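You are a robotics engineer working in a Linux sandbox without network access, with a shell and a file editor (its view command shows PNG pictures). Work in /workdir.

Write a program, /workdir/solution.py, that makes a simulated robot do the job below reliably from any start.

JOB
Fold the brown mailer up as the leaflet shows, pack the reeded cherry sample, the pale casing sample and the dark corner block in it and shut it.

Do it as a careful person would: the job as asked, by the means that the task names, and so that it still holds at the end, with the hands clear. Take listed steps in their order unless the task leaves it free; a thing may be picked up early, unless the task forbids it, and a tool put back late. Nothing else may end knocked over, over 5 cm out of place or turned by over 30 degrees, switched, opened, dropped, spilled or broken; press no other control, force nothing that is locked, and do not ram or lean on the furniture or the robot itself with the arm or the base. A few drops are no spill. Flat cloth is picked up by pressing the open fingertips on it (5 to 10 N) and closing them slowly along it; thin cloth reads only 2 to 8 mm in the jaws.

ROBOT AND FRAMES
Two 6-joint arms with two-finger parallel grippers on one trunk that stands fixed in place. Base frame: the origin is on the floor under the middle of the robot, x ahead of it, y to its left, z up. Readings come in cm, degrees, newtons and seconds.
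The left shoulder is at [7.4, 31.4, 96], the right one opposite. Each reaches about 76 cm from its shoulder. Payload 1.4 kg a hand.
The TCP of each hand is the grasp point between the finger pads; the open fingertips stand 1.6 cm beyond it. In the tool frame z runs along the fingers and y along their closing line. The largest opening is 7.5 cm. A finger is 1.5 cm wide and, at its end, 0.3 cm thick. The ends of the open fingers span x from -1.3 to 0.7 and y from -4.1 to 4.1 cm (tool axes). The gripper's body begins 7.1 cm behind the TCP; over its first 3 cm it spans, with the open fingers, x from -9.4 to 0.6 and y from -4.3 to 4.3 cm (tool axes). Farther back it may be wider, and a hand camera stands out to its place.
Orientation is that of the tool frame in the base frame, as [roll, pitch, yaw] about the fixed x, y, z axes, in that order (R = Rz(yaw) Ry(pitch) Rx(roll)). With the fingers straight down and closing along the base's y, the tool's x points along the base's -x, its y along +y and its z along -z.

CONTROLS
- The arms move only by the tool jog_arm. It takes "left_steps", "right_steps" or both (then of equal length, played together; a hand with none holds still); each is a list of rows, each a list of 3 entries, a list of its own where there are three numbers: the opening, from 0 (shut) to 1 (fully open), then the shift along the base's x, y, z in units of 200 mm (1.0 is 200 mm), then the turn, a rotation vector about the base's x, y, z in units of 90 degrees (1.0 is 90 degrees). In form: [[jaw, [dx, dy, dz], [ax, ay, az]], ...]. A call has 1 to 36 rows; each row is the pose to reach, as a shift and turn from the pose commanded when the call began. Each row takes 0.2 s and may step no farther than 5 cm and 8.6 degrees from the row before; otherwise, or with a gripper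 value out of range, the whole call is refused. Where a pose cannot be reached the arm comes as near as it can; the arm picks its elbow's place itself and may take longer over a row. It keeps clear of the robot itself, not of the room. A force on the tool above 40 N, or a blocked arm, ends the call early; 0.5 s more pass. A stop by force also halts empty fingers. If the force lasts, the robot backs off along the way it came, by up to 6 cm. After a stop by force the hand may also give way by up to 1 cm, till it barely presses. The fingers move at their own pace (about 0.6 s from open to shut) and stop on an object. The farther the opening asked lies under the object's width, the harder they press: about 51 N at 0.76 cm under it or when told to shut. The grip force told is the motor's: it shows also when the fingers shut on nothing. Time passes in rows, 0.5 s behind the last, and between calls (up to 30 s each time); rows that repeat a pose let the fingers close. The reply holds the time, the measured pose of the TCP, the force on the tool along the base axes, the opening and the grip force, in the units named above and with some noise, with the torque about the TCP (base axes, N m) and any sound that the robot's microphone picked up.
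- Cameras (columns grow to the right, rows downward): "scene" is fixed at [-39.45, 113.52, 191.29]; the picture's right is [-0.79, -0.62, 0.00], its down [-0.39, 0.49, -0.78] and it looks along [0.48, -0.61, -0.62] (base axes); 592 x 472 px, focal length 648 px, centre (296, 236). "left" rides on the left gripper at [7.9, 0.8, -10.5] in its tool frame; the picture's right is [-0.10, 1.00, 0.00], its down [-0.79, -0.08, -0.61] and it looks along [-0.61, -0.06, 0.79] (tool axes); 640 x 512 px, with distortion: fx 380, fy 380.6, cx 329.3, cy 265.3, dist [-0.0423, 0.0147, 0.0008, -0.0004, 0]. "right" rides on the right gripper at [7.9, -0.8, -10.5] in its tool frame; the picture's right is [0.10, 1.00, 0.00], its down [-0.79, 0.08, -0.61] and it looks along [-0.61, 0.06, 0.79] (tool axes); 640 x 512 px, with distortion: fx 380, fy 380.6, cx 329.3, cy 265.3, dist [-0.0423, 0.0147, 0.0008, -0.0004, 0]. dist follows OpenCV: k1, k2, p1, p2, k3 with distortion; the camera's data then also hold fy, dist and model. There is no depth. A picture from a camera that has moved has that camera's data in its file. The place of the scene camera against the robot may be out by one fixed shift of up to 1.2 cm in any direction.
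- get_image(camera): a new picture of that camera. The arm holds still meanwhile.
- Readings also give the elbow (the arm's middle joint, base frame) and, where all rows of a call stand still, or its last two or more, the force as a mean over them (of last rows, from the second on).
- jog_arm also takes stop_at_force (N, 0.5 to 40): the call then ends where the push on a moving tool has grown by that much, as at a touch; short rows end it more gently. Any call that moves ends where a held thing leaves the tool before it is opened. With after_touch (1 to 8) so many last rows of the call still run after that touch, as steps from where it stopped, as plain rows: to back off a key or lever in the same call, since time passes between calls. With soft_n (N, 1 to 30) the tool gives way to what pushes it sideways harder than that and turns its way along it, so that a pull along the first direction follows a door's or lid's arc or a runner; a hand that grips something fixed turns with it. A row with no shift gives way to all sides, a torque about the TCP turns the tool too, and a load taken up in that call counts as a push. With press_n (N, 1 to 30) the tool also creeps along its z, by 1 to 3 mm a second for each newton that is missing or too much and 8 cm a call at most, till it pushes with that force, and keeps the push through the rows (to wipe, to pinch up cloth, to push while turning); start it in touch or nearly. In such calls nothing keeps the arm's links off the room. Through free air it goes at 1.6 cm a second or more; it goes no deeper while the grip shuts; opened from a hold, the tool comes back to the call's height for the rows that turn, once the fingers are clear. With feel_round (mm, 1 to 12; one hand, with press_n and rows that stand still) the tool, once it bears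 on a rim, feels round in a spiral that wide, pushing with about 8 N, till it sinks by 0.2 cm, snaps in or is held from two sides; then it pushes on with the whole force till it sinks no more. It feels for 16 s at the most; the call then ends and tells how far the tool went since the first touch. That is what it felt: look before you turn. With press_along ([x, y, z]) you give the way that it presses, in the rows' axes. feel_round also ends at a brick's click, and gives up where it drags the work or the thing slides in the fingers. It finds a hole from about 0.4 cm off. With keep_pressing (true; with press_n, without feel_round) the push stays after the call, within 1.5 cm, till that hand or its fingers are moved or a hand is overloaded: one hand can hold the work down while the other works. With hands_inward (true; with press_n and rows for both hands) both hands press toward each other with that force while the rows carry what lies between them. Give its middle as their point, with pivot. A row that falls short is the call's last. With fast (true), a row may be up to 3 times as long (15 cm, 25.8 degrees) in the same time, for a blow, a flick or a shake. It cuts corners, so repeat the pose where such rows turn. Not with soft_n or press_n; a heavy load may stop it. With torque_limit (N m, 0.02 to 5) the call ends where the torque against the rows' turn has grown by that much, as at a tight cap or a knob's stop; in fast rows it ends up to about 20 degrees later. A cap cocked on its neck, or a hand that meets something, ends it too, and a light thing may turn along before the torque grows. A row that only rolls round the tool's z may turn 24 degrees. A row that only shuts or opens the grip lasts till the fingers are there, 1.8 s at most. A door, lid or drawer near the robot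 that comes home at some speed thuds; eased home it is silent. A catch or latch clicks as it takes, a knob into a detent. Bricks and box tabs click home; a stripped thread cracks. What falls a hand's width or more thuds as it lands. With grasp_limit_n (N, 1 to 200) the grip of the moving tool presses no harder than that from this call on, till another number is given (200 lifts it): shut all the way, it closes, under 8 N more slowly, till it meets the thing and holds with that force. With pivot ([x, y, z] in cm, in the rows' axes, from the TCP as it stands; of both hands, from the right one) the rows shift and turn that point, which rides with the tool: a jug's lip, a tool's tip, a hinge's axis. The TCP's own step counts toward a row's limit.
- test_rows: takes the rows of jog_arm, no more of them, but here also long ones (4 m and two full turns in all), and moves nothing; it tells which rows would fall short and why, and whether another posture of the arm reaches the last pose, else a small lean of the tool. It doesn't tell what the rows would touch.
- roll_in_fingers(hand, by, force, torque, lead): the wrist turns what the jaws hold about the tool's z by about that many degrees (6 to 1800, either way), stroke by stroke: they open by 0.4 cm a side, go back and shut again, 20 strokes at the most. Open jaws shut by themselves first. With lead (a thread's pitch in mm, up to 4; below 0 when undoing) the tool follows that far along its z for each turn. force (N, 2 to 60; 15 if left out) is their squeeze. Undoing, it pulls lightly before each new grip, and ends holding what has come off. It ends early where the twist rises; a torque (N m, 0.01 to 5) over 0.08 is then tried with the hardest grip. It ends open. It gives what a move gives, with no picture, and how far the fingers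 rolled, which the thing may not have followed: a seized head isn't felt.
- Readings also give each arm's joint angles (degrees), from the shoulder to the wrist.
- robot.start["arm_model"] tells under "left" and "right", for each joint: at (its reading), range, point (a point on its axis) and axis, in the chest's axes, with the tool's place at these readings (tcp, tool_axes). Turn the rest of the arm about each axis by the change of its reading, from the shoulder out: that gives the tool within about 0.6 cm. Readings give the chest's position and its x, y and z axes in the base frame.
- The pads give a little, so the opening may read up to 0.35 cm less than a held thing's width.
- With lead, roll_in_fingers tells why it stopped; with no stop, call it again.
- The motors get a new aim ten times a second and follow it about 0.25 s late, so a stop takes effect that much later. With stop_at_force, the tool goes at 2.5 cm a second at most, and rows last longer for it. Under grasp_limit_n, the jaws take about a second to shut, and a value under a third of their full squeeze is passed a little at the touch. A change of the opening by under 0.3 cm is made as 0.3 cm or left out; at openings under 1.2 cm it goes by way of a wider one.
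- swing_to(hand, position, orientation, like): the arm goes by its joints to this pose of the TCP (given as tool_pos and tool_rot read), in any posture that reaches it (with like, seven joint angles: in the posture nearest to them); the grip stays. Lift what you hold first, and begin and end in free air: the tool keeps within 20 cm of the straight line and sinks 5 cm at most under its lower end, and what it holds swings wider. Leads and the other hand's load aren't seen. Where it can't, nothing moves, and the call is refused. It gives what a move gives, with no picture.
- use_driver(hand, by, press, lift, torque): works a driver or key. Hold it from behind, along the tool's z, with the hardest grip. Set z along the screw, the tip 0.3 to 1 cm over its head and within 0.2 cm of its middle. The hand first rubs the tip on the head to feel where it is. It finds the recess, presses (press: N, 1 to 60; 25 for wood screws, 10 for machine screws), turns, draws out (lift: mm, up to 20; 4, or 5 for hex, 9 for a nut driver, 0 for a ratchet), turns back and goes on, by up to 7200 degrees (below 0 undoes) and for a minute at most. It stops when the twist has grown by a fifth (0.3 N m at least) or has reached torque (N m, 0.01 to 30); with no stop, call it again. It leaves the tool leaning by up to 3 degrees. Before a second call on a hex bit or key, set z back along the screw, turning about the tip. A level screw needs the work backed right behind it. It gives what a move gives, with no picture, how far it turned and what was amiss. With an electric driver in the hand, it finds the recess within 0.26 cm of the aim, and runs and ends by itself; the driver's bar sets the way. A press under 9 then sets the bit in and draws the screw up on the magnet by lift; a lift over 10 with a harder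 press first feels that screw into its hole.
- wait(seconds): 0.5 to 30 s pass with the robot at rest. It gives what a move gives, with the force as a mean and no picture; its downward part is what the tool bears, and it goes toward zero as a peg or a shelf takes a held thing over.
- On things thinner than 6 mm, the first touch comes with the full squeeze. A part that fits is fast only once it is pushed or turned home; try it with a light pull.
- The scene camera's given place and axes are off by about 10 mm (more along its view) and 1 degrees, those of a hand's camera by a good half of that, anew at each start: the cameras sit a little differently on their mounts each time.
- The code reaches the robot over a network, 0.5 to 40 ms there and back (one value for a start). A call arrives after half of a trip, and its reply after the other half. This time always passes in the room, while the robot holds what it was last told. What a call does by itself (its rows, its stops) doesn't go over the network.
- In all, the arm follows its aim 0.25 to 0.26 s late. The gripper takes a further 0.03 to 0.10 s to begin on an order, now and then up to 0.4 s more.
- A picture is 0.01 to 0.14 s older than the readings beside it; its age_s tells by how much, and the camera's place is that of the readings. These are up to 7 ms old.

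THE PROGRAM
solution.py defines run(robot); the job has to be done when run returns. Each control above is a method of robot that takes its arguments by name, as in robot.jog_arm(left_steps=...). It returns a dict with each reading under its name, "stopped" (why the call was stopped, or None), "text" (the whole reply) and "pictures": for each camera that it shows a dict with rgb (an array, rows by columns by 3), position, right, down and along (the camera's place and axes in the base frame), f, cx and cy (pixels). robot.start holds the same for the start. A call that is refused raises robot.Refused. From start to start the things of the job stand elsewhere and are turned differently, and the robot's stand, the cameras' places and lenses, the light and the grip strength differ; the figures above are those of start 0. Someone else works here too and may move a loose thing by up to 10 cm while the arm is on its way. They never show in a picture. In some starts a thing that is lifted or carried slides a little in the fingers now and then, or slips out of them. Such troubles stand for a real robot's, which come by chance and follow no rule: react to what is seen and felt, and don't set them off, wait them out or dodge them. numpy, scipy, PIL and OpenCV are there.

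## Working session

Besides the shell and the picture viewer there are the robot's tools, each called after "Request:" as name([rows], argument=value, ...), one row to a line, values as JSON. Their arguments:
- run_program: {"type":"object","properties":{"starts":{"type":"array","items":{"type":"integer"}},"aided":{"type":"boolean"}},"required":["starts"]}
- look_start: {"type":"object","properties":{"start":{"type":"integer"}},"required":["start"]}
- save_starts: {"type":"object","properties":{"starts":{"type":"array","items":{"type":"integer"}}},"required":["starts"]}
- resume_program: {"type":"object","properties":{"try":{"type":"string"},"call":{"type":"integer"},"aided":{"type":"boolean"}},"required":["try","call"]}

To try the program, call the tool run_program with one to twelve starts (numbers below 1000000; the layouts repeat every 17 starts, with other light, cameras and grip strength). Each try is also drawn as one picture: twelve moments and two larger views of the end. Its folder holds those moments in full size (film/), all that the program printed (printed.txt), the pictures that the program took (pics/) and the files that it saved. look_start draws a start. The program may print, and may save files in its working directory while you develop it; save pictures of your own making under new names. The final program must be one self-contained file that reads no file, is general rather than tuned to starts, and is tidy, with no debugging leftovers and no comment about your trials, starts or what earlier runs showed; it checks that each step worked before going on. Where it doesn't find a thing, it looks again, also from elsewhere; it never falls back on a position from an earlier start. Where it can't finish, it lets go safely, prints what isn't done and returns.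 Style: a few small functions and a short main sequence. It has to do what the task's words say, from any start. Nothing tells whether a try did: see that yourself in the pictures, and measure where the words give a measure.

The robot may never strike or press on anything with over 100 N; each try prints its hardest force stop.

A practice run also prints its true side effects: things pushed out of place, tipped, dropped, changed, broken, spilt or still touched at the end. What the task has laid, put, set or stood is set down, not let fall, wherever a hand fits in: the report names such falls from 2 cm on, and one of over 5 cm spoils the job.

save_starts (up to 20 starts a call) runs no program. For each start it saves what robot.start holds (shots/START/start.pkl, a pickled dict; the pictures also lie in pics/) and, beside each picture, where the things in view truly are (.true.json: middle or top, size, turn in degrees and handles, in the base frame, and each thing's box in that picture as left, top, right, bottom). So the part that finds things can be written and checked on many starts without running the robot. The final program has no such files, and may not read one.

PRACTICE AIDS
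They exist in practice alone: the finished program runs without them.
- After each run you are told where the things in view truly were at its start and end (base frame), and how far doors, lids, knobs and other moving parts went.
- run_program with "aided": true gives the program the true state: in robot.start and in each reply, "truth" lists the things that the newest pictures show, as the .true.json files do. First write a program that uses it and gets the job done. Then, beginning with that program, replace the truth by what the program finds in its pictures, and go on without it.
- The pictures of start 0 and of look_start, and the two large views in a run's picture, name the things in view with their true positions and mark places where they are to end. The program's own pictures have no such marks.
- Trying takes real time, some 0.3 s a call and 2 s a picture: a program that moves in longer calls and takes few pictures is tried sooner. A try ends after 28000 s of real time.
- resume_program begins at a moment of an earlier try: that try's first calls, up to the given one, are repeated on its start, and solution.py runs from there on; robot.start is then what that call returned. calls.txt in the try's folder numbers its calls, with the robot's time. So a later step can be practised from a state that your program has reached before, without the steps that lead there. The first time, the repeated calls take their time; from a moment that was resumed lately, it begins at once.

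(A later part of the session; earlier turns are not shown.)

View /workdir/tmp/m.png

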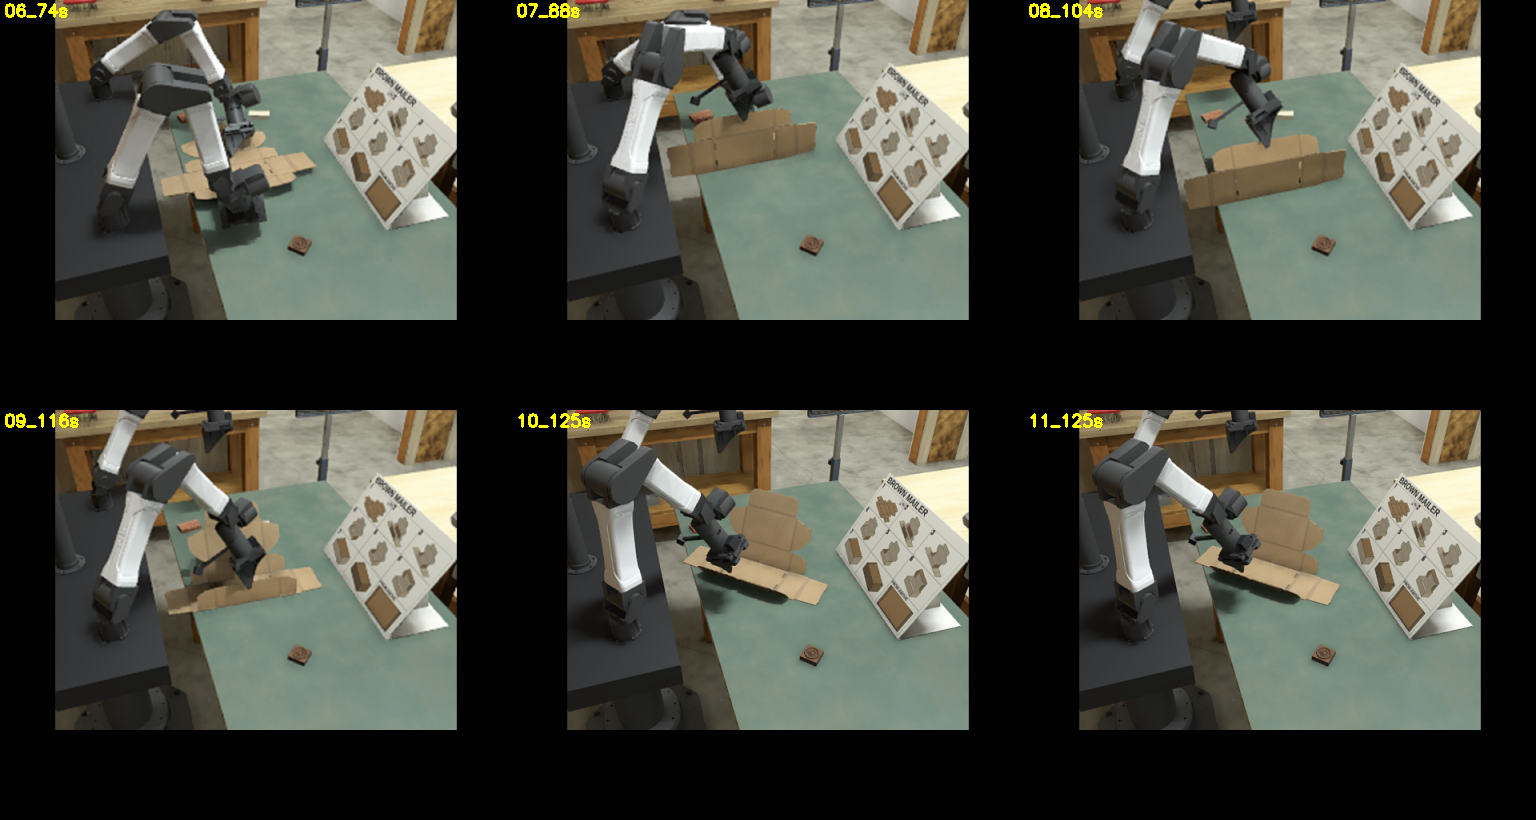

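```bash
cd /workdir; ls; ls dev; cat solution.py
```

```text
dev
pics
runs
shots
solution.py
start0
tmp
__pycache__
c2.py
cal.pkl
ctl.py
dry.py
lib.py
mont.py
steps.py
vis.py
import sys; sys.path.insert(0,'/workdir/dev')
from steps import *
def run(robot):
    b=Ctl(robot,16)
    try:
        drag(b,pose([41,-10,74],rot([0,0,1],0)));b.check('o1')
        walls(b);b.check('walls')
    except Trouble as e: print('TROUBLE',e)
    b.save()
```

```bash
cd /workdir; cat dev/lib.py; cat dev/c2.py
```

```text
import numpy as np, cv2, pickle, json
from scipy.spatial.transform import Rotation as Ro
np.set_printoptions(precision=2,suppress=True,linewidth=200)
A=np.array
def unit(v): v=np.asarray(v,float); return v/np.linalg.norm(v)
def rot(axis,deg): return Ro.from_rotvec(unit(axis)*np.radians(deg)).as_matrix()
def pose(p=(0,0,0),R=np.eye(3)):
    T=np.eye(4);T[:3,:3]=R;T[:3,3]=p;return T
inv=np.linalg.inv
def app(T,p): return np.asarray(p,float)@T[:3,:3].T+T[:3,3]
def rvec(R): return np.degrees(Ro.from_matrix(R).as_rotvec())
def axes(z,x=None,y=None):
    z=unit(z)
    if x is not None:
        y=unit(np.cross(z,x))
    else:
        y=A(y,float);y=unit(y-z*(y@z))
    return np.column_stack([np.cross(y,z),y,z])
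DOWN=axes([0,0,-1],y=[0,1,0])
def blend(a,b,s):
    return pose(a[:3,3]+(b[:3,3]-a[:3,3])*s,Ro.from_rotvec(np.radians(rvec(b[:3,:3]@a[:3,:3].T))*s).as_matrix()@a[:3,:3])
# kinematics (base frame) at q=[0,0,90,0,90,0]
Q0=A([0,0,90,0,90,0.])
LO=A([-148,-88,2,-88,2,-118.]);HI=A([173,118,175,88,178,118.])
def chain(h):
    s=1 if h=='left' else -1
    P=A([[6,30*s,91.91],[8,30*s,96],[8,30*s,122.4],[32.5,30*s,128.4],[39.9,30*s,132.35],[43.43,30*s,128.4]])
    X=A([[0,0,-s],[0,1,0],[0,1,0],[0,1,0],[0,0,s],[-s,0,0]],float)
    return P,X,pose([56.53,30*s,124.0],A([[0,0,1],[0,1,0],[-1,0,0.]]))
def rodr(a,t):
    K=A([[0,-a[2],a[1]],[a[2],0,-a[0]],[-a[1],a[0],0]]);return np.eye(3)+np.sin(t)*K+(1-np.cos(t))*K@K
def fk(h,q,full=False):
    P,X,T0=chain(h);T=np.eye(4);Ps=[];Xs=[];Ts=[]
    for p,a,v in zip(P,X,np.radians(q-Q0)):
        Ps.append(app(T,p));Xs.append(T[:3,:3]@a);r=rodr(a,v);T=T@pose(p-r@p,r);Ts.append(T)
    return (T@T0,A(Ps),A(Xs),Ts) if full else T@T0
def ik(h,T,q=None,it=60):
    s=1 if h=='left' else -1
    if q is None:
        az=np.degrees(np.arctan2(T[1,3]-30*s,T[0,3]-6));q=A([-s*az,40,90,45,90,0.])
    q=A(q,float)
    for i in range(it):
        C,P,X,_=fk(h,q,True);e=np.r_[T[:3,3]-C[:3,3],20*np.radians(rvec(T[:3,:3]@C[:3,:3].T))]
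        if np.abs(e).max()<.01: break
        J=np.vstack([np.cross(X,C[:3,3]-P).T,20*X.T]);d=np.degrees(J.T@np.linalg.solve(J@J.T+.5*np.eye(6),e))
        q=np.clip(q+d*min(1,25/np.abs(d).max()),LO,HI)
    return q,np.linalg.norm(e)
H=('left','right')
class Bot:
    def __init__(s,robot):
        s.r=robot;s.meas={};s.cmd={};s.jaw={};s.st={};s.log=[];s.n=0;s.truth={}
        s.take(robot.start)
        for h in H:
            if h in s.meas: s.cmd[h]=s.meas[h].copy();s.jaw[h]=min(1,s.st[h+'_opening']/7.5)
    def take(s,r):
        s.last=r
        for k,v in r.items():
            if k not in('pictures','truth','text'): s.st[k]=v
        for h in H:
            if h+'_tool_pos' in r: s.meas[h]=pose(r[h+'_tool_pos'],Ro.from_euler('xyz',r[h+'_tool_rot'],degrees=True).as_matrix())
        for t in r.get('truth',[]): s.truth[t['name'].replace('brown mailer ','')]=t
        s.log.append(dict(n=s.n,st=dict(s.st),meas=dict(s.meas),cmd=dict(s.cmd),truth=r.get('truth')));s.n+=1
        return r
    def save(s): pickle.dump(s.log,open('log.pkl','wb'))
    def q(s,h): return np.delete(A(s.st[h+'_joint angles']),2)
    def look(s,c):
        r=s.take(s.r.get_image(camera=c));return r['pictures'][c]
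    def play(s,paths,**kw):
        n=max(len(p) for p in paths.values())
        paths={h:list(p)+[p[-1]]*(n-len(p)) for h,p in paths.items()}
        for i in range(0,n,36):
            a={}
            for h,p in paths.items():
                c=s.cmd[h]
                a[h+'_steps']=[[float(j),((T[:3,3]-c[:3,3])/20).tolist(),(rvec(T[:3,:3]@c[:3,:3].T)/90).tolist()] for T,j in p[i:i+36]]
                s.cmd[h],s.jaw[h]=p[i:i+36][-1]
            r=s.take(s.r.jog_arm(**a,**kw))
            if r['stopped']:
                print('STOP',s.n-1,r['stopped'])
                for h in paths: s.cmd[h]=s.meas[h].copy()
                return r
        return r
    def rows(s,h,Ts,jaw=None,step=3,turn=8,hold=0):
        out=[];a=s.cmd[h];j=s.jaw[h] if jaw is None else jaw
        for b in Ts:
            n=int(max(1,np.ceil(np.linalg.norm(b[:3,3]-a[:3,3])/step),np.ceil(np.linalg.norm(rvec(b[:3,:3]@a[:3,:3].T))/turn)))
            out+=[(blend(a,b,(k+1)/n),j) for k in range(n)];a=b
        return out+[out[-1]]*hold
    def go(s,h,*Ts,jaw=None,step=3,turn=8,hold=0,**kw):
        return s.play({h:s.rows(h,Ts,jaw,step,turn,hold)},**kw)
    def both(s,L,R,jl=None,jr=None,step=3,turn=8,hold=0,**kw):
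        return s.play({'left':s.rows('left',L,jl,step,turn,hold),'right':s.rows('right',R,jr,step,turn,hold)},**kw)
    def grip(s,h,j,**kw): return s.play({h:[(s.cmd[h],j)]*2},**kw)
    def show(s,h,tag=''):
        d=s.meas[h][:3,3]-s.cmd[h][:3,3]
        print(f'#{s.n-1}',tag,h,'pos',s.meas[h][:3,3],'err',d,rvec(s.meas[h][:3,:3]@s.cmd[h][:3,:3].T),'F',s.st[h+'_force'],'open',s.st[h+'_opening'])
    def box(s):
        t=s.truth['brown mailer'];return pose([*t['centre'][:2],74],rot([0,0,1],t['yaw']))
    def angles(s): return {k:t['now'] for k,t in s.truth.items() if 'now' in t and abs(t['now'])>.5}
def cam_pose(c): return pose(c['position'],np.column_stack([c['right'],c['down'],c['along']]))
def project(c,P,T=None):
    T=cam_pose(c) if T is None else T
    p=app(inv(T),P);x=p[...,0]/p[...,2];y=p[...,1]/p[...,2]
    k1,k2,p1,p2,k3=c.get('dist',[0]*5);r=x*x+y*y;g=1+r*(k1+r*(k2+r*k3))
    return np.stack([c['f']*(x*g+2*p1*x*y+p2*(r+2*x*x))+c['cx'],c.get('fy',c['f'])*(y*g+p1*(r+2*y*y)+2*p2*x*y)+c['cy']],-1)
def load(path):
    c=json.load(open(path+'.json'));c['rgb']=cv2.imread(path+'.png')[:,:,::-1].copy();return c
CAM={'left':pose([7.93,.79,-10.43],axes([-.609,-.061,.791],y=[-.79,-.08,-.61])),'right':pose([7.9,-.79,-10.58],axes([-.609,.059,.791],y=[-.79,.08,-.61]))}
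from lib import *
from collections import namedtuple
TIP=pose([0,0,1.6]);W=A([.2,.75,.45,.35,.35,.35]);KP=A([80,80,80,10,10,10.])
Way=namedtuple('Way','T point push jaw')
SIGN={'left':1,'right':-1};OTHER={'left':'right','right':'left'}
LOW=A([-140,-80,25,-84,6,-114.]);HIGH=A([165,112,168,84,174,114.])
class Trouble(Exception): pass
def tool(tilt=0,lean=0,spin=0,yaw=0):
    """right-hand sense: top tilted outward, leaned toward the robot, camera spun from the robot's side toward the middle"""
    return rot([0,1,0],tilt)@rot([0,0,1],yaw)@rot([1,0,0],lean)@rot([0,0,1],-spin)@axes([0,0,-1],x=[0,-1,0])
def pad(jaw,x=0): return A([x,-3.75*jaw,0])
class Side:
    def __init__(s,h,box):
        s.h=h;k=round((np.degrees(np.arctan2(box[1,0],box[0,0]))+90)/90);R=box[:3,:3]@rot([0,0,1],-90*k)
        s.m=np.diag([1,-SIGN[h],1,1.]);s.M=pose(box[:3,3],R@np.diag([-SIGN[h],1,1]))
    def __call__(s,p,R,push=(0,0,0),jaw=0,point=(0,0,0)):
        return Way(s.M@pose(p,R)@s.m,s.m[:3,:3]@point,s.M[:3,:3]@push,jaw)
    def of(s,T,point=(0,0,0)): return app(inv(s.M)@T@s.m,point)
class Arm:
    def __init__(s,h,cal):
        s.h=h;s.cal=cal;s.bias=np.zeros(6);s.way=np.zeros(6);s.q=None;s.push=np.zeros(3);s.point=np.zeros(3)
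    def tip(s,q=None): return pose(s.cal[12:])@fk(s.h,(s.q if q is None else q)+s.cal[:6])@TIP
    def solve(s,T,q=None,point=(0,0,0)):
        if q is None: q=A([-SIGN[s.h]*np.degrees(np.arctan2(T[1,3]-30*SIGN[s.h],T[0,3]-6)),40,90,45,90,0])
        for i in range(40):
            C,P,X,_=fk(s.h,q+s.cal[:6],True);C=pose(s.cal[12:])@C@TIP@pose(point)
            e=np.r_[T[:3,3]-C[:3,3],5*np.radians(rvec(T[:3,:3]@C[:3,:3].T))]
            J=np.vstack([np.cross(X,C[:3,3]-s.cal[12:]-P).T,5*X.T]);free=np.ones(6)
            for k in range(3):
                F=J*free;d=np.degrees(np.linalg.solve(F.T@F+.3*np.eye(6),F.T@e));stuck=(q<=LOW)&(d<0)|(q>=HIGH)&(d>0)
                if not stuck.any(): break
                free[stuck]=0
            q=np.clip(q+d*min(1,15/max(1e-9,np.abs(d).max())),LOW,HIGH)
            if np.abs(d).max()<.02: break
        return q,np.linalg.norm(e)
    def row(s,q,d):
        s.way=np.where(np.abs(d)>.04,np.sign(d),s.way);T,P,X,_=fk(s.h,q,True)
        give=np.degrees(np.cross(X,app(T@TIP,s.point)-P)@s.push/100/KP)
        return fk(s.h,np.clip(q+s.bias+s.way*W+give,LO,HI)),s.jaw
    def plan(s,ways,step,turn):
        rows=[];qp=s.q
        for w in ways:
            a=s.tip(s.goal)@pose(w.point);f,j=s.push,s.jaw;s.point=w.point
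            n=int(max(1,np.ceil(np.linalg.norm(w.T[:3,3]-a[:3,3])/step),np.ceil(np.linalg.norm(rvec(w.T[:3,:3]@a[:3,:3].T))/turn),np.ceil(np.linalg.norm(w.push-f)/3)))
            for t in np.arange(1,n+1)/n:
                q,e=s.solve(blend(a,w.T,t),s.goal,w.point)
                if e>.15 and t==1: print('  near',s.h,round(e,2),q.round())
                if e>1.5: raise Trouble(f'{s.h} out of reach {q} {w.T[:3,3]}')
                s.push=f+(w.push-f)*t;s.jaw=j+(w.jaw-j)*t;rows.append(s.row(q,q-qp));s.goal=qp=q
        return rows
    def miss(s): return s.tip()[:3,3]-s.tip(s.goal)[:3,3]
class Ctl:
    def __init__(s,robot,start=None,resume=None):
        s.r=robot;s.truth={};s.st={};s.n=0;s.log=[]
        if resume:
            s.arm,s.n,s.st,s.keep=pickle.load(open('/workdir/runs/'+resume+'.pkl','rb'));s.n-=1;s.take(robot.start);return
        cal=pickle.load(open('/workdir/dev/cal.pkl','rb'));s.keep={}
        s.arm={h:Arm(h,cal.get((start,h),np.zeros(15))) for h in H};s.take(robot.start);s.n=0
        for h,a in s.arm.items(): a.sent=a.meas;a.goal=a.q.copy();a.jaw=min(1,s.st[h+'_opening']/7.5)
    def check(s,name):
        s.look('scene');pickle.dump((s.arm,s.n,s.st,s.keep),open(name+'.pkl','wb'));print('CHECK',name,s.n,s.angles(),s.where())
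    def take(s,r):
        s.n+=1
        for k,v in r.items():
            if k not in('pictures','truth','text'): s.st[k]=v
        for h,a in s.arm.items():
            if h+'_tool_pos' in r:
                a.meas=pose(r[h+'_tool_pos'],Ro.from_euler('xyz',r[h+'_tool_rot'],degrees=True).as_matrix())
                a.q=ik(h,a.meas,np.delete(A(r[h+'_joint angles']),2))[0]
        s.fresh={t['name'].replace('brown mailer ',''):t for t in r.get('truth',[])};s.truth.update(s.fresh)
        s.log.append(dict(n=s.n,q={h:a.q for h,a in s.arm.items()},truth=r.get('truth'),st=dict(s.st),cmd={h:(getattr(a,'sent',None),a.way.copy(),a.push.copy()) for h,a in s.arm.items() if h+'_tool_pos' in r}))
        return r
    def save(s): pickle.dump(s.log,open('log.pkl','wb'))
    def look(s,c): return s.take(s.r.get_image(camera=c))['pictures'][c]
    def wait(s,t): s.take(s.r.wait(seconds=t))
    def send(s,rows,**kw):
        n=max(map(len,rows.values()));rows={h:r+[r[-1]]*(n-len(r)) for h,r in rows.items()}
        out={h:[] for h in rows};prev={h:s.arm[h].sent for h in rows}
        for i in range(n):
            m=max(int(np.ceil(max(1e-3,np.linalg.norm(r[i][0][:3,3]-prev[h][:3,3])/4.8,np.linalg.norm(rvec(r[i][0][:3,:3]@prev[h][:3,:3].T))/8.3))) for h,r in rows.items())
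            for h,r in rows.items(): out[h]+=[(blend(prev[h],r[i][0],(k+1)/m),r[i][1]) for k in range(m)];prev[h]=r[i][0]
        for i in range(0,len(out[h]),36):
            a={}
            for h,p in out.items():
                c=s.arm[h].sent;p=p[i:i+36];s.arm[h].sent=p[-1][0]
                a[h+'_steps']=[[float(np.clip(j,0,1)),((T[:3,3]-c[:3,3])/20).tolist(),(rvec(T[:3,:3]@c[:3,:3].T)/90).tolist()] for T,j in p]
            r=s.take(s.r.jog_arm(**a,**kw));bad=r['stopped'] or [(k,r[k]) for k in r if 'out of reach' in k or 'short' in k]
            if bad: raise Trouble(f'call {s.n}: {bad}')
    def move(s,paths,step=2.5,turn=7,tol=None,tries=4,**kw):
        s.send({h:s.arm[h].plan(w,step,turn) for h,w in paths.items()},**kw)
        if tol: s.settle(list(paths),tol,tries)
    def go(s,h,*ways,**kw): s.move({h:ways},**kw)
    def settle(s,hs,tol,tries=4):
        for i in range(tries):
            rows={}
            for h in hs:
                a=s.arm[h];e=a.goal-a.q
                if np.linalg.norm(a.miss())>tol:
                    e=np.where(np.abs(e)>A([.04,.04,.06,.1,.12,.3]),e,0);d=e*np.where(np.sign(e)==a.way,.6,.1);rows[h]=[]
                    for k in range(2): a.bias=np.clip(a.bias+d/2,-8,8);rows[h].append(a.row(a.goal,e))
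            if not rows: return
            s.send(rows)
    def box(s):
        t=s.truth['brown mailer'];return pose([*t['centre'][:2],74],rot([0,0,1],t['yaw']))
    def now(s,k): return s.truth[k]['now']
    def where(s): t=s.truth['brown mailer'];return f"box{t['centre']} y{t['yaw']:.0f} t{t['tilt']}"+('' if 'brown mailer' in s.fresh else ' STALE')
    def angles(s): return ' '.join(f"{''.join(w[0] for w in k.split())}={t['now']:.0f}" for k,t in sorted(s.fresh.items()) if 'now' in t and abs(t['now'])>1.5)
    def show(s,S,tag=''):
        a=s.arm[S.h];R=S.M[:3,:3].T;np.set_printoptions(precision=1)
        print(f'#{s.n}',tag,S.h[0],np.round(S.of(a.tip()@pose(a.point)),1),'e',np.round(R@a.miss(),1),'F',np.round(R@s.st[S.h+'_force']).astype(int),s.angles(),s.where())
def yaw_of(T): return np.degrees(np.arctan2(T[1,0],T[0,0]))
def wrap(a): return (a+180)%360-180
```

```bash
cd /workdir; cat dev/steps.py; cat dev/dry.py; cat dev/mont.py; cat tmp/lg2.py
```

```text
from c2 import *
cosd=lambda a:np.cos(np.radians(a));sind=lambda a:np.sin(np.radians(a))
def reaching(h,p,least=0):
    d=A(p[:2])-[6,30*SIGN[h]];lean=np.clip((np.linalg.norm(d)-42)*2,least,38);u=A([*unit(d),0])
    return axes(u*sind(lean)-A([0,0,cosd(lean)]),x=-u)
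def poke(h,p,z,push=(0,0,0),R=None): return Way(pose([p[0],p[1],74+z],reaching(h,p) if R is None else R),np.zeros(3),A(push,float),0)
PAIRS=[([18,0],[-18,0]),([0,-9.5],[0,25]),([12.5,-8.8],[-11,18.5]),([-12.5,-8.8],[11,18.5])]
def drag(b,goal,N=5):
    for i in range(8):
        box=b.box();turn=wrap(yaw_of(goal)-yaw_of(box))
        if abs(turn)<4 and np.linalg.norm(box[:2,3]-goal[:2,3])<1.5: return
        turn=np.clip(turn*1.25,-50,50);c=app(box,[0,3,0]);shift=app(goal,[0,3,0])-c
        at=lambda p,t:c+shift*t+rot([0,0,1],turn*t)@(app(box,[*p,0])-c)
        pair=max((q for p in PAIRS for q in (p,p[::-1])),key=lambda p:unit(at(p[0],.5)-at(p[1],.5))[1])
        spot=lambda h,t:at(pair[H.index(h)],t)
        b.move({h:[poke(h,spot(h,0),6),poke(h,spot(h,0),1.2)] for h in H})
        b.move({h:[poke(h,spot(h,0),.1,[0,0,-N])] for h in H},step=.4)
        ts=np.linspace(0,1,12)[1:]
        b.move({h:[poke(h,spot(h,t),.1,.5*N*unit(spot(h,t)-spot(h,t-.01))-[0,0,N]) for t in ts] for h in H},step=1.5)
        b.move({h:[poke(h,spot(h,1),.1,[0,0,-N]),poke(h,spot(h,1),1),poke(h,spot(h,1),6)] for h in H})
def hold(b,S,out,away,tilt,N=15):
    R=tool(tilt);b.arm[S.h].bias*=0
    b.go(S.h,S([out+4*sind(tilt),away,8],R),S([out,away,1.2],R))
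    b.go(S.h,S([out,away,.1],R,[0,0,-2]),S([out,away,.1],R,[0,0,-N]),step=.4)
def unhold(b,S,out,away,tilt):
    R=tool(tilt);b.go(S.h,S([out,away,.3],R),S([out+3,away,5],R),S([out+12,away,14],R))
def under(b,S,edge,away,length,part,f=7,jaw=.9,H=3.2,tilt=29):
    w=3.75*jaw+.12;h=S.h;a=b.arm[h]
    back=lambda z:np.sqrt(length**2-z*z)-length
    P=lambda x,z,tilt=0,lean=-5,yaw=7,f=0,fz=0:S([edge+x,away+w,z],tool(tilt,lean,90,yaw),[-f,0,fz],jaw,A([.54,w,0]))
    for i in range(5):
        a.bias*=0
        b.go(h,P(2.5,6),P(1,1))
        b.go(h,P(1,-.4,fz=-.5),step=.3);z=S.of(a.tip()@pose(a.point))[2]
        b.go(h,P(0,z-.25,f=4,fz=-.5),P(0,z-.25,f=8,fz=-.5),P(0,z-.25,f=8,fz=-.5),step=.2)
        b.go(h,P(0,z-.25,f=f,fz=-.5),P(0,.7,f=f),step=.15)
        b.go(h,P(back(1.5),1.5,f=f),P(back(H*.7),H*.7,12,12,f=f),P(back(H),H,tilt,21,5,f=f),P(back(H),H,tilt,21,-8,f=f*.4),step=.3,turn=4)
        if (b.truth['brown mailer']['tilt'] if part=='base' else b.now(part))>3 or hasattr(b,'dry'): 
            print('under',i);p=A([.54,-w,-2.2]);c=S.of(a.tip(a.goal),p)+[0,0,.5]
            b.go(h,S(c,tool(tilt,21,90,-13),jaw=jaw,point=p),S(c+[0,0,.5],tool(22,33,90,-10),jaw=jaw,point=p),turn=5)
            b.go(h,S([edge-2.5,0,2.6],tool(55),jaw=.7,point=pad(.7)),step=.5,turn=5);return
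        b.go(h,P(1,6,10,10))
    raise Trouble('not under')
def U(a): return A([cosd(a),0,sind(a)])
def N(a): return A([-sind(a),0,cosd(a)])
K=.3
def torque(a): return K*(.4*a+6)
def walls(b):
    box=b.box();S,O=Side('right',box),Side('left',box);pivot=A([-5.65,0,.15]);h=S.h
    b.go(h,S([18,0,14],tool(7,0,90),jaw=.9));hold(b,O,8.5,0,55,14);b.look(h)
    under(b,S,11.95,-1,17.6,'base');b.show(S,'fork')
    b.go(h,*[S(pivot+17.6*U(a),tool(54,a-10),jaw=.7,point=pad(.7)+[0,0,-2.4]) for a in(18,26,34)])
    b.go(h,*[S(pivot+14.3*U(33),tool(55,24),jaw=j,point=pad(j)) for j in(.7,.5,.4,.3,.2,.1,.04,0,0,0)]);b.show(S,'pinch')
    W=lambda base,wall,f=0,jaw=0,down=0,x=0:S(pivot+11.3*U(base)+3.2*U(base+wall)+[x,0,0],tool(90-base-wall,24),-f*U(base)-[0,0,down],jaw)
    b.go(h,*[W(a,0) for a in range(40,101,10)]);b.wait(2);b.show(S,'up')
    b.go(h,*[W(a,0) for a in(85,70,55)])
    b.go(O.h,O([8.5,0,.3],tool(55)),O([12,0,3.5],tool(55)),O([32,0,10],tool(30)),O([42,0,25],tool(10)))
    x=27+box[1,3];b.go(h,W(55,0,x=x));b.show(S,'slid')
    for a in(90,120,150):
        b.go(h,*[W(t,0,5,x=x) for t in range(a-25,a+1,5)]);b.show(S,a)
    b.wait(2.5);b.look('scene');b.show(S,'held')
    b.go(h,*[W(t,0,f,x=x) for t,f in((140,4),(130,4),(120,3),(110,2),(100,1),(88,0))]);b.show(S,'back')
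    x2=12+box[1,3]
    b.go(h,*[W(88*(1-t),88*t,x=x+(x2-x)*t) for t in(.2,.4,.6,.8,1)],turn=5);b.show(S,'down')
    b.go(h,W(0,110,down=3,x=x2),turn=4);b.wait(2.5);b.show(S,'front')
    b.go(h,W(0,70,x=x2))
    S=Side(h,pose([box[0,3]+1,-5,74],rot([0,0,1],-90)));S.M=S.M@pose(R=rot([0,0,1],-45));p=-pivot+3.2*U(70)
    b.go(h,S(p,tool(20,24)),turn=4);b.go(h,*[S(p,tool(20,24),jaw=j) for j in(.1,.2,.3)],S(p+7*U(70),tool(20,24),jaw=.3));b.look('scene');b.show(S,'free')
"""dry run of solution.py against a mock that just follows commands (checks reach only). usage: dry.py run/name"""
import sys,os; sys.path.insert(0,'/workdir/dev'); sys.path.insert(0,'/workdir'); os.chdir('/workdir/tmp')
from c2 import *
import glob
ck=sys.argv[1];arm,n,st,keep=pickle.load(open('/workdir/runs/'+ck+'.pkl','rb'))
L=pickle.load(open('/workdir/runs/'+ck.split('/')[0]+'/log.pkl','rb'));tr={}
for e in L:
    if e['n']<=n:
        for t in e['truth'] or []: tr[t['name']]=t
class Mock:
    def __init__(s): s.T={h:arm[h].sent for h in H};s.q={h:arm[h].q for h in H};s.start=s.rep()
    def rep(s):
        r=dict(st,stopped=None,truth=list(tr.values()),pictures={c:None for c in('left','right','scene')})
        for h in H:
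            s.q[h]=ik(h,s.T[h],s.q[h])[0];r[h+'_tool_pos']=s.T[h][:3,3];r[h+'_tool_rot']=Ro.from_matrix(s.T[h][:3,:3]).as_euler('xyz',True);r[h+'_joint angles']=np.insert(s.q[h],2,0)
        return r
    def jog_arm(s,**k):
        for h in H:
            if h+'_steps' in k:
                c=s.T[h]
                for j,d,w in k[h+'_steps']:
                    s.T[h]=pose(c[:3,3]+A(d)*20,Ro.from_rotvec(np.radians(A(w)*90)).as_matrix()@c[:3,:3]);s.q[h]=ik(h,s.T[h],s.q[h])[0]
        return s.rep()
    def wait(s,**k): return s.rep()
    get_image=wait
Ctl.show=lambda *a:None;Ctl.check=lambda *a:None;Ctl.dry=True
import solution;solution.run(Mock());print('dry done')
import sys,cv2,numpy as np,glob,os
# usage: mont.py run cols scale names...
rn=sys.argv[1].split(':');run=sorted(glob.glob('/workdir/runs/%03d_%s'%(int(rn[0]),'start'+rn[1] if len(rn)>1 else '*')))[0];cols=int(sys.argv[2]);sc=float(sys.argv[3])
fs=[]
for a in sys.argv[4:]:
    if a=='all': fs+=sorted(glob.glob(run+'/pics/*.png'))[3:]
    elif a.startswith('f'): fs+=sorted(glob.glob(run+'/film/%02d_*.png'%int(a[1:])))
    elif '-' in a:
        lo,hi=map(int,a.split('-'));fs+=[f for f in sorted(glob.glob(run+'/pics/*.png')) if lo<=int(os.path.basename(f).split('_')[0])<=hi]
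    elif a.isdigit(): fs+=sorted(glob.glob(run+'/pics/%03d_*.png'%int(a)))
    else: fs+=sorted(glob.glob(run+'/'+a))
T=[]
for f in fs:
    im=cv2.imread(f);k=min(640/im.shape[1],512/im.shape[0],1);im=cv2.resize(im,None,fx=k,fy=k,interpolation=cv2.INTER_AREA) if k<1 else im
    c=np.zeros((512,640,3),np.uint8);c[:im.shape[0],:im.shape[1]]=im
    c=cv2.resize(c,None,fx=sc,fy=sc,interpolation=cv2.INTER_AREA if sc<1 else cv2.INTER_CUBIC)
    cv2.putText(c,os.path.basename(f)[:-4],(4,16),0,.55,(0,255,255),2);T.append(c)
while len(T)%cols: T.append(T[0]*0)
cv2.imwrite('/workdir/tmp/m.png',np.vstack([np.hstack(T[i:i+cols]) for i in range(0,len(T),cols)]))
print(len(fs))
import sys; sys.path.insert(0,'/workdir/dev')
from c2 import *
import glob
r=glob.glob('/workdir/runs/%03d_*'%int(sys.argv[1]))[0];h=sys.argv[2];lo,hi=int(sys.argv[3]),int(sys.argv[4])
L=pickle.load(open(r+'/log.pkl','rb'));a=Arm(h,pickle.load(open('/workdir/dev/cal.pkl','rb'))[16,h]);np.set_printoptions(precision=1)
for e in L:
    if lo<=e['n']<=hi:
        T=a.tip(e['q'][h]);tr={t['name'].replace('brown mailer ',''):t for t in e['truth'] or []}
        print(e['n'],T[:3,3],'q',e['q'][h].round(0),'F',A(e['st'][h+'_force']).round(0),e['st'][h+'_opening'],' '.join(f"{''.join(w[0] for w in k.split())}={t['now']:.0f}" for k,t in tr.items() if abs(t.get('now',0))>1.5))
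```

```bash
cd /workdir; ls runs | tail -40; ls runs/033_start16 runs/033_start16/film; cat runs/033_start16/printed.txt; cat start0/pics/000_scene.true.json 2>/dev/null | head -c 5000; ls start0/pics
```

```text
002_start16
003_start16
004_start16
005_start16
006_start13
006_start16
007_start16
008_start16
009_start16
010_start16
011_start16
012_start16
013_start16
014_start16
015_start16
016_start16
017_start16
018_start16
019_start16
020_start16
021_start16
022_start16
023_start16
024_start16
025_start16
026_start16
027_start16
028_start16
029_start16
030_start16
031_start16
032_start16
033_start16
runs/033_start16:
calls.txt
film
film.png
log.pkl
o1.pkl
pics
printed.txt
solution.py
walls.pkl

runs/033_start16/film:
00_0s.png
01_10s.png
02_26s.png
03_38s.png
04_45s.png
05_56s.png
06_74s.png
07_88s.png
08_104s.png
09_116s.png
10_125s.png
11_125s.png
CHECK o1 17  box[41.4, -9.8, 74.2] y-1 t0
under 1
#34 fork r [ 9.9 -0.6  1.9] e [ 0.4 -0.5 -0.7] F [-2 -6  1] bw=9 fw=3 box[41.5, -9.5, 75.1] y0 t9
#36 pinch r [7.1 0.6 7.7] e [ 0.7  0.6 -0.2] F [ 3 -1  2] bw=29 fw=6 box[41.5, -8.8, 76.9] y0 t29
#38 up r [-8.   0.7 15.3] e [0.2 0.7 0.9] F [ 5 -3  1] bw=96 fw=5 box[41.6, -3.3, 79.8] y0 t96
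#41 slid r [19.6  0.2 12. ] e [-0.3  0.2 -0. ] F [-3 -4 -1] bw=50 fw=3 box[40.7, -23.3, 78.7] y1 t51
#42 90 r [11.3  0.3 14.9] e [-0.2  0.3  0.2] F [ 3 -5  5] bw=75 fw=12 row=2 box[41.0, -19.4, 79.7] y0 t75
#43 120 r [ 5.4  0.3 14.6] e [1.1 0.3 1.9] F [ 2 -5  9] bw=92 fw=30 box[41.0, -17.6, 79.8] y0 t92
  near right 0.46 [ 51.  67.  54.  84. 146.  54.]
#44 150 r [0.2 1.1 9.1] e [1.2 1.1 1.8] F [ 9 -4  8] bw=138 fw=8 low=-2 l=7 row=-2 box[42.6, -18.6, 78.2] y4 t145
#46 held r [0.2 1.1 9.1] e [1.2 1.1 1.7] F [ 8 -3  7] bw=138 fw=8 lbe=-2 low=-2 l=7 row=-2 box[42.6, -18.6, 78.2] y4 t145
#47 back r [12.7  0.6 15.3] e [0.7 0.6 0.7] F [-2  3  2] bw=86 fw=5 box[41.3, -22.4, 79.8] y-1 t86
#48 down r [7.7 1.4 4.1] e [-0.3  1.4  0.8] F [1 0 4] bw=63 fw=86 box[42.5, -11.7, 74.2] y-1 t0
#50 front r [6.  1.4 3.9] e [-0.8  1.4  0.7] F [ 2 -1  5] bw=63 fw=108 box[42.5, -11.6, 74.1] y-2 t0
#54 free r [ 9.1 -0.1  9.4] e [ 0.  -0.1 -0. ] F [-3 -1 -1] bw=65 fw=52 box[43.8, -3.8, 74.1] y-44 t0
CHECK walls 55 bw=65 fw=52 box[43.8, -3.8, 74.1] y-44 t0
000_left.json
000_left.png
000_right.json
000_right.png
000_scene.json
000_scene.png
```

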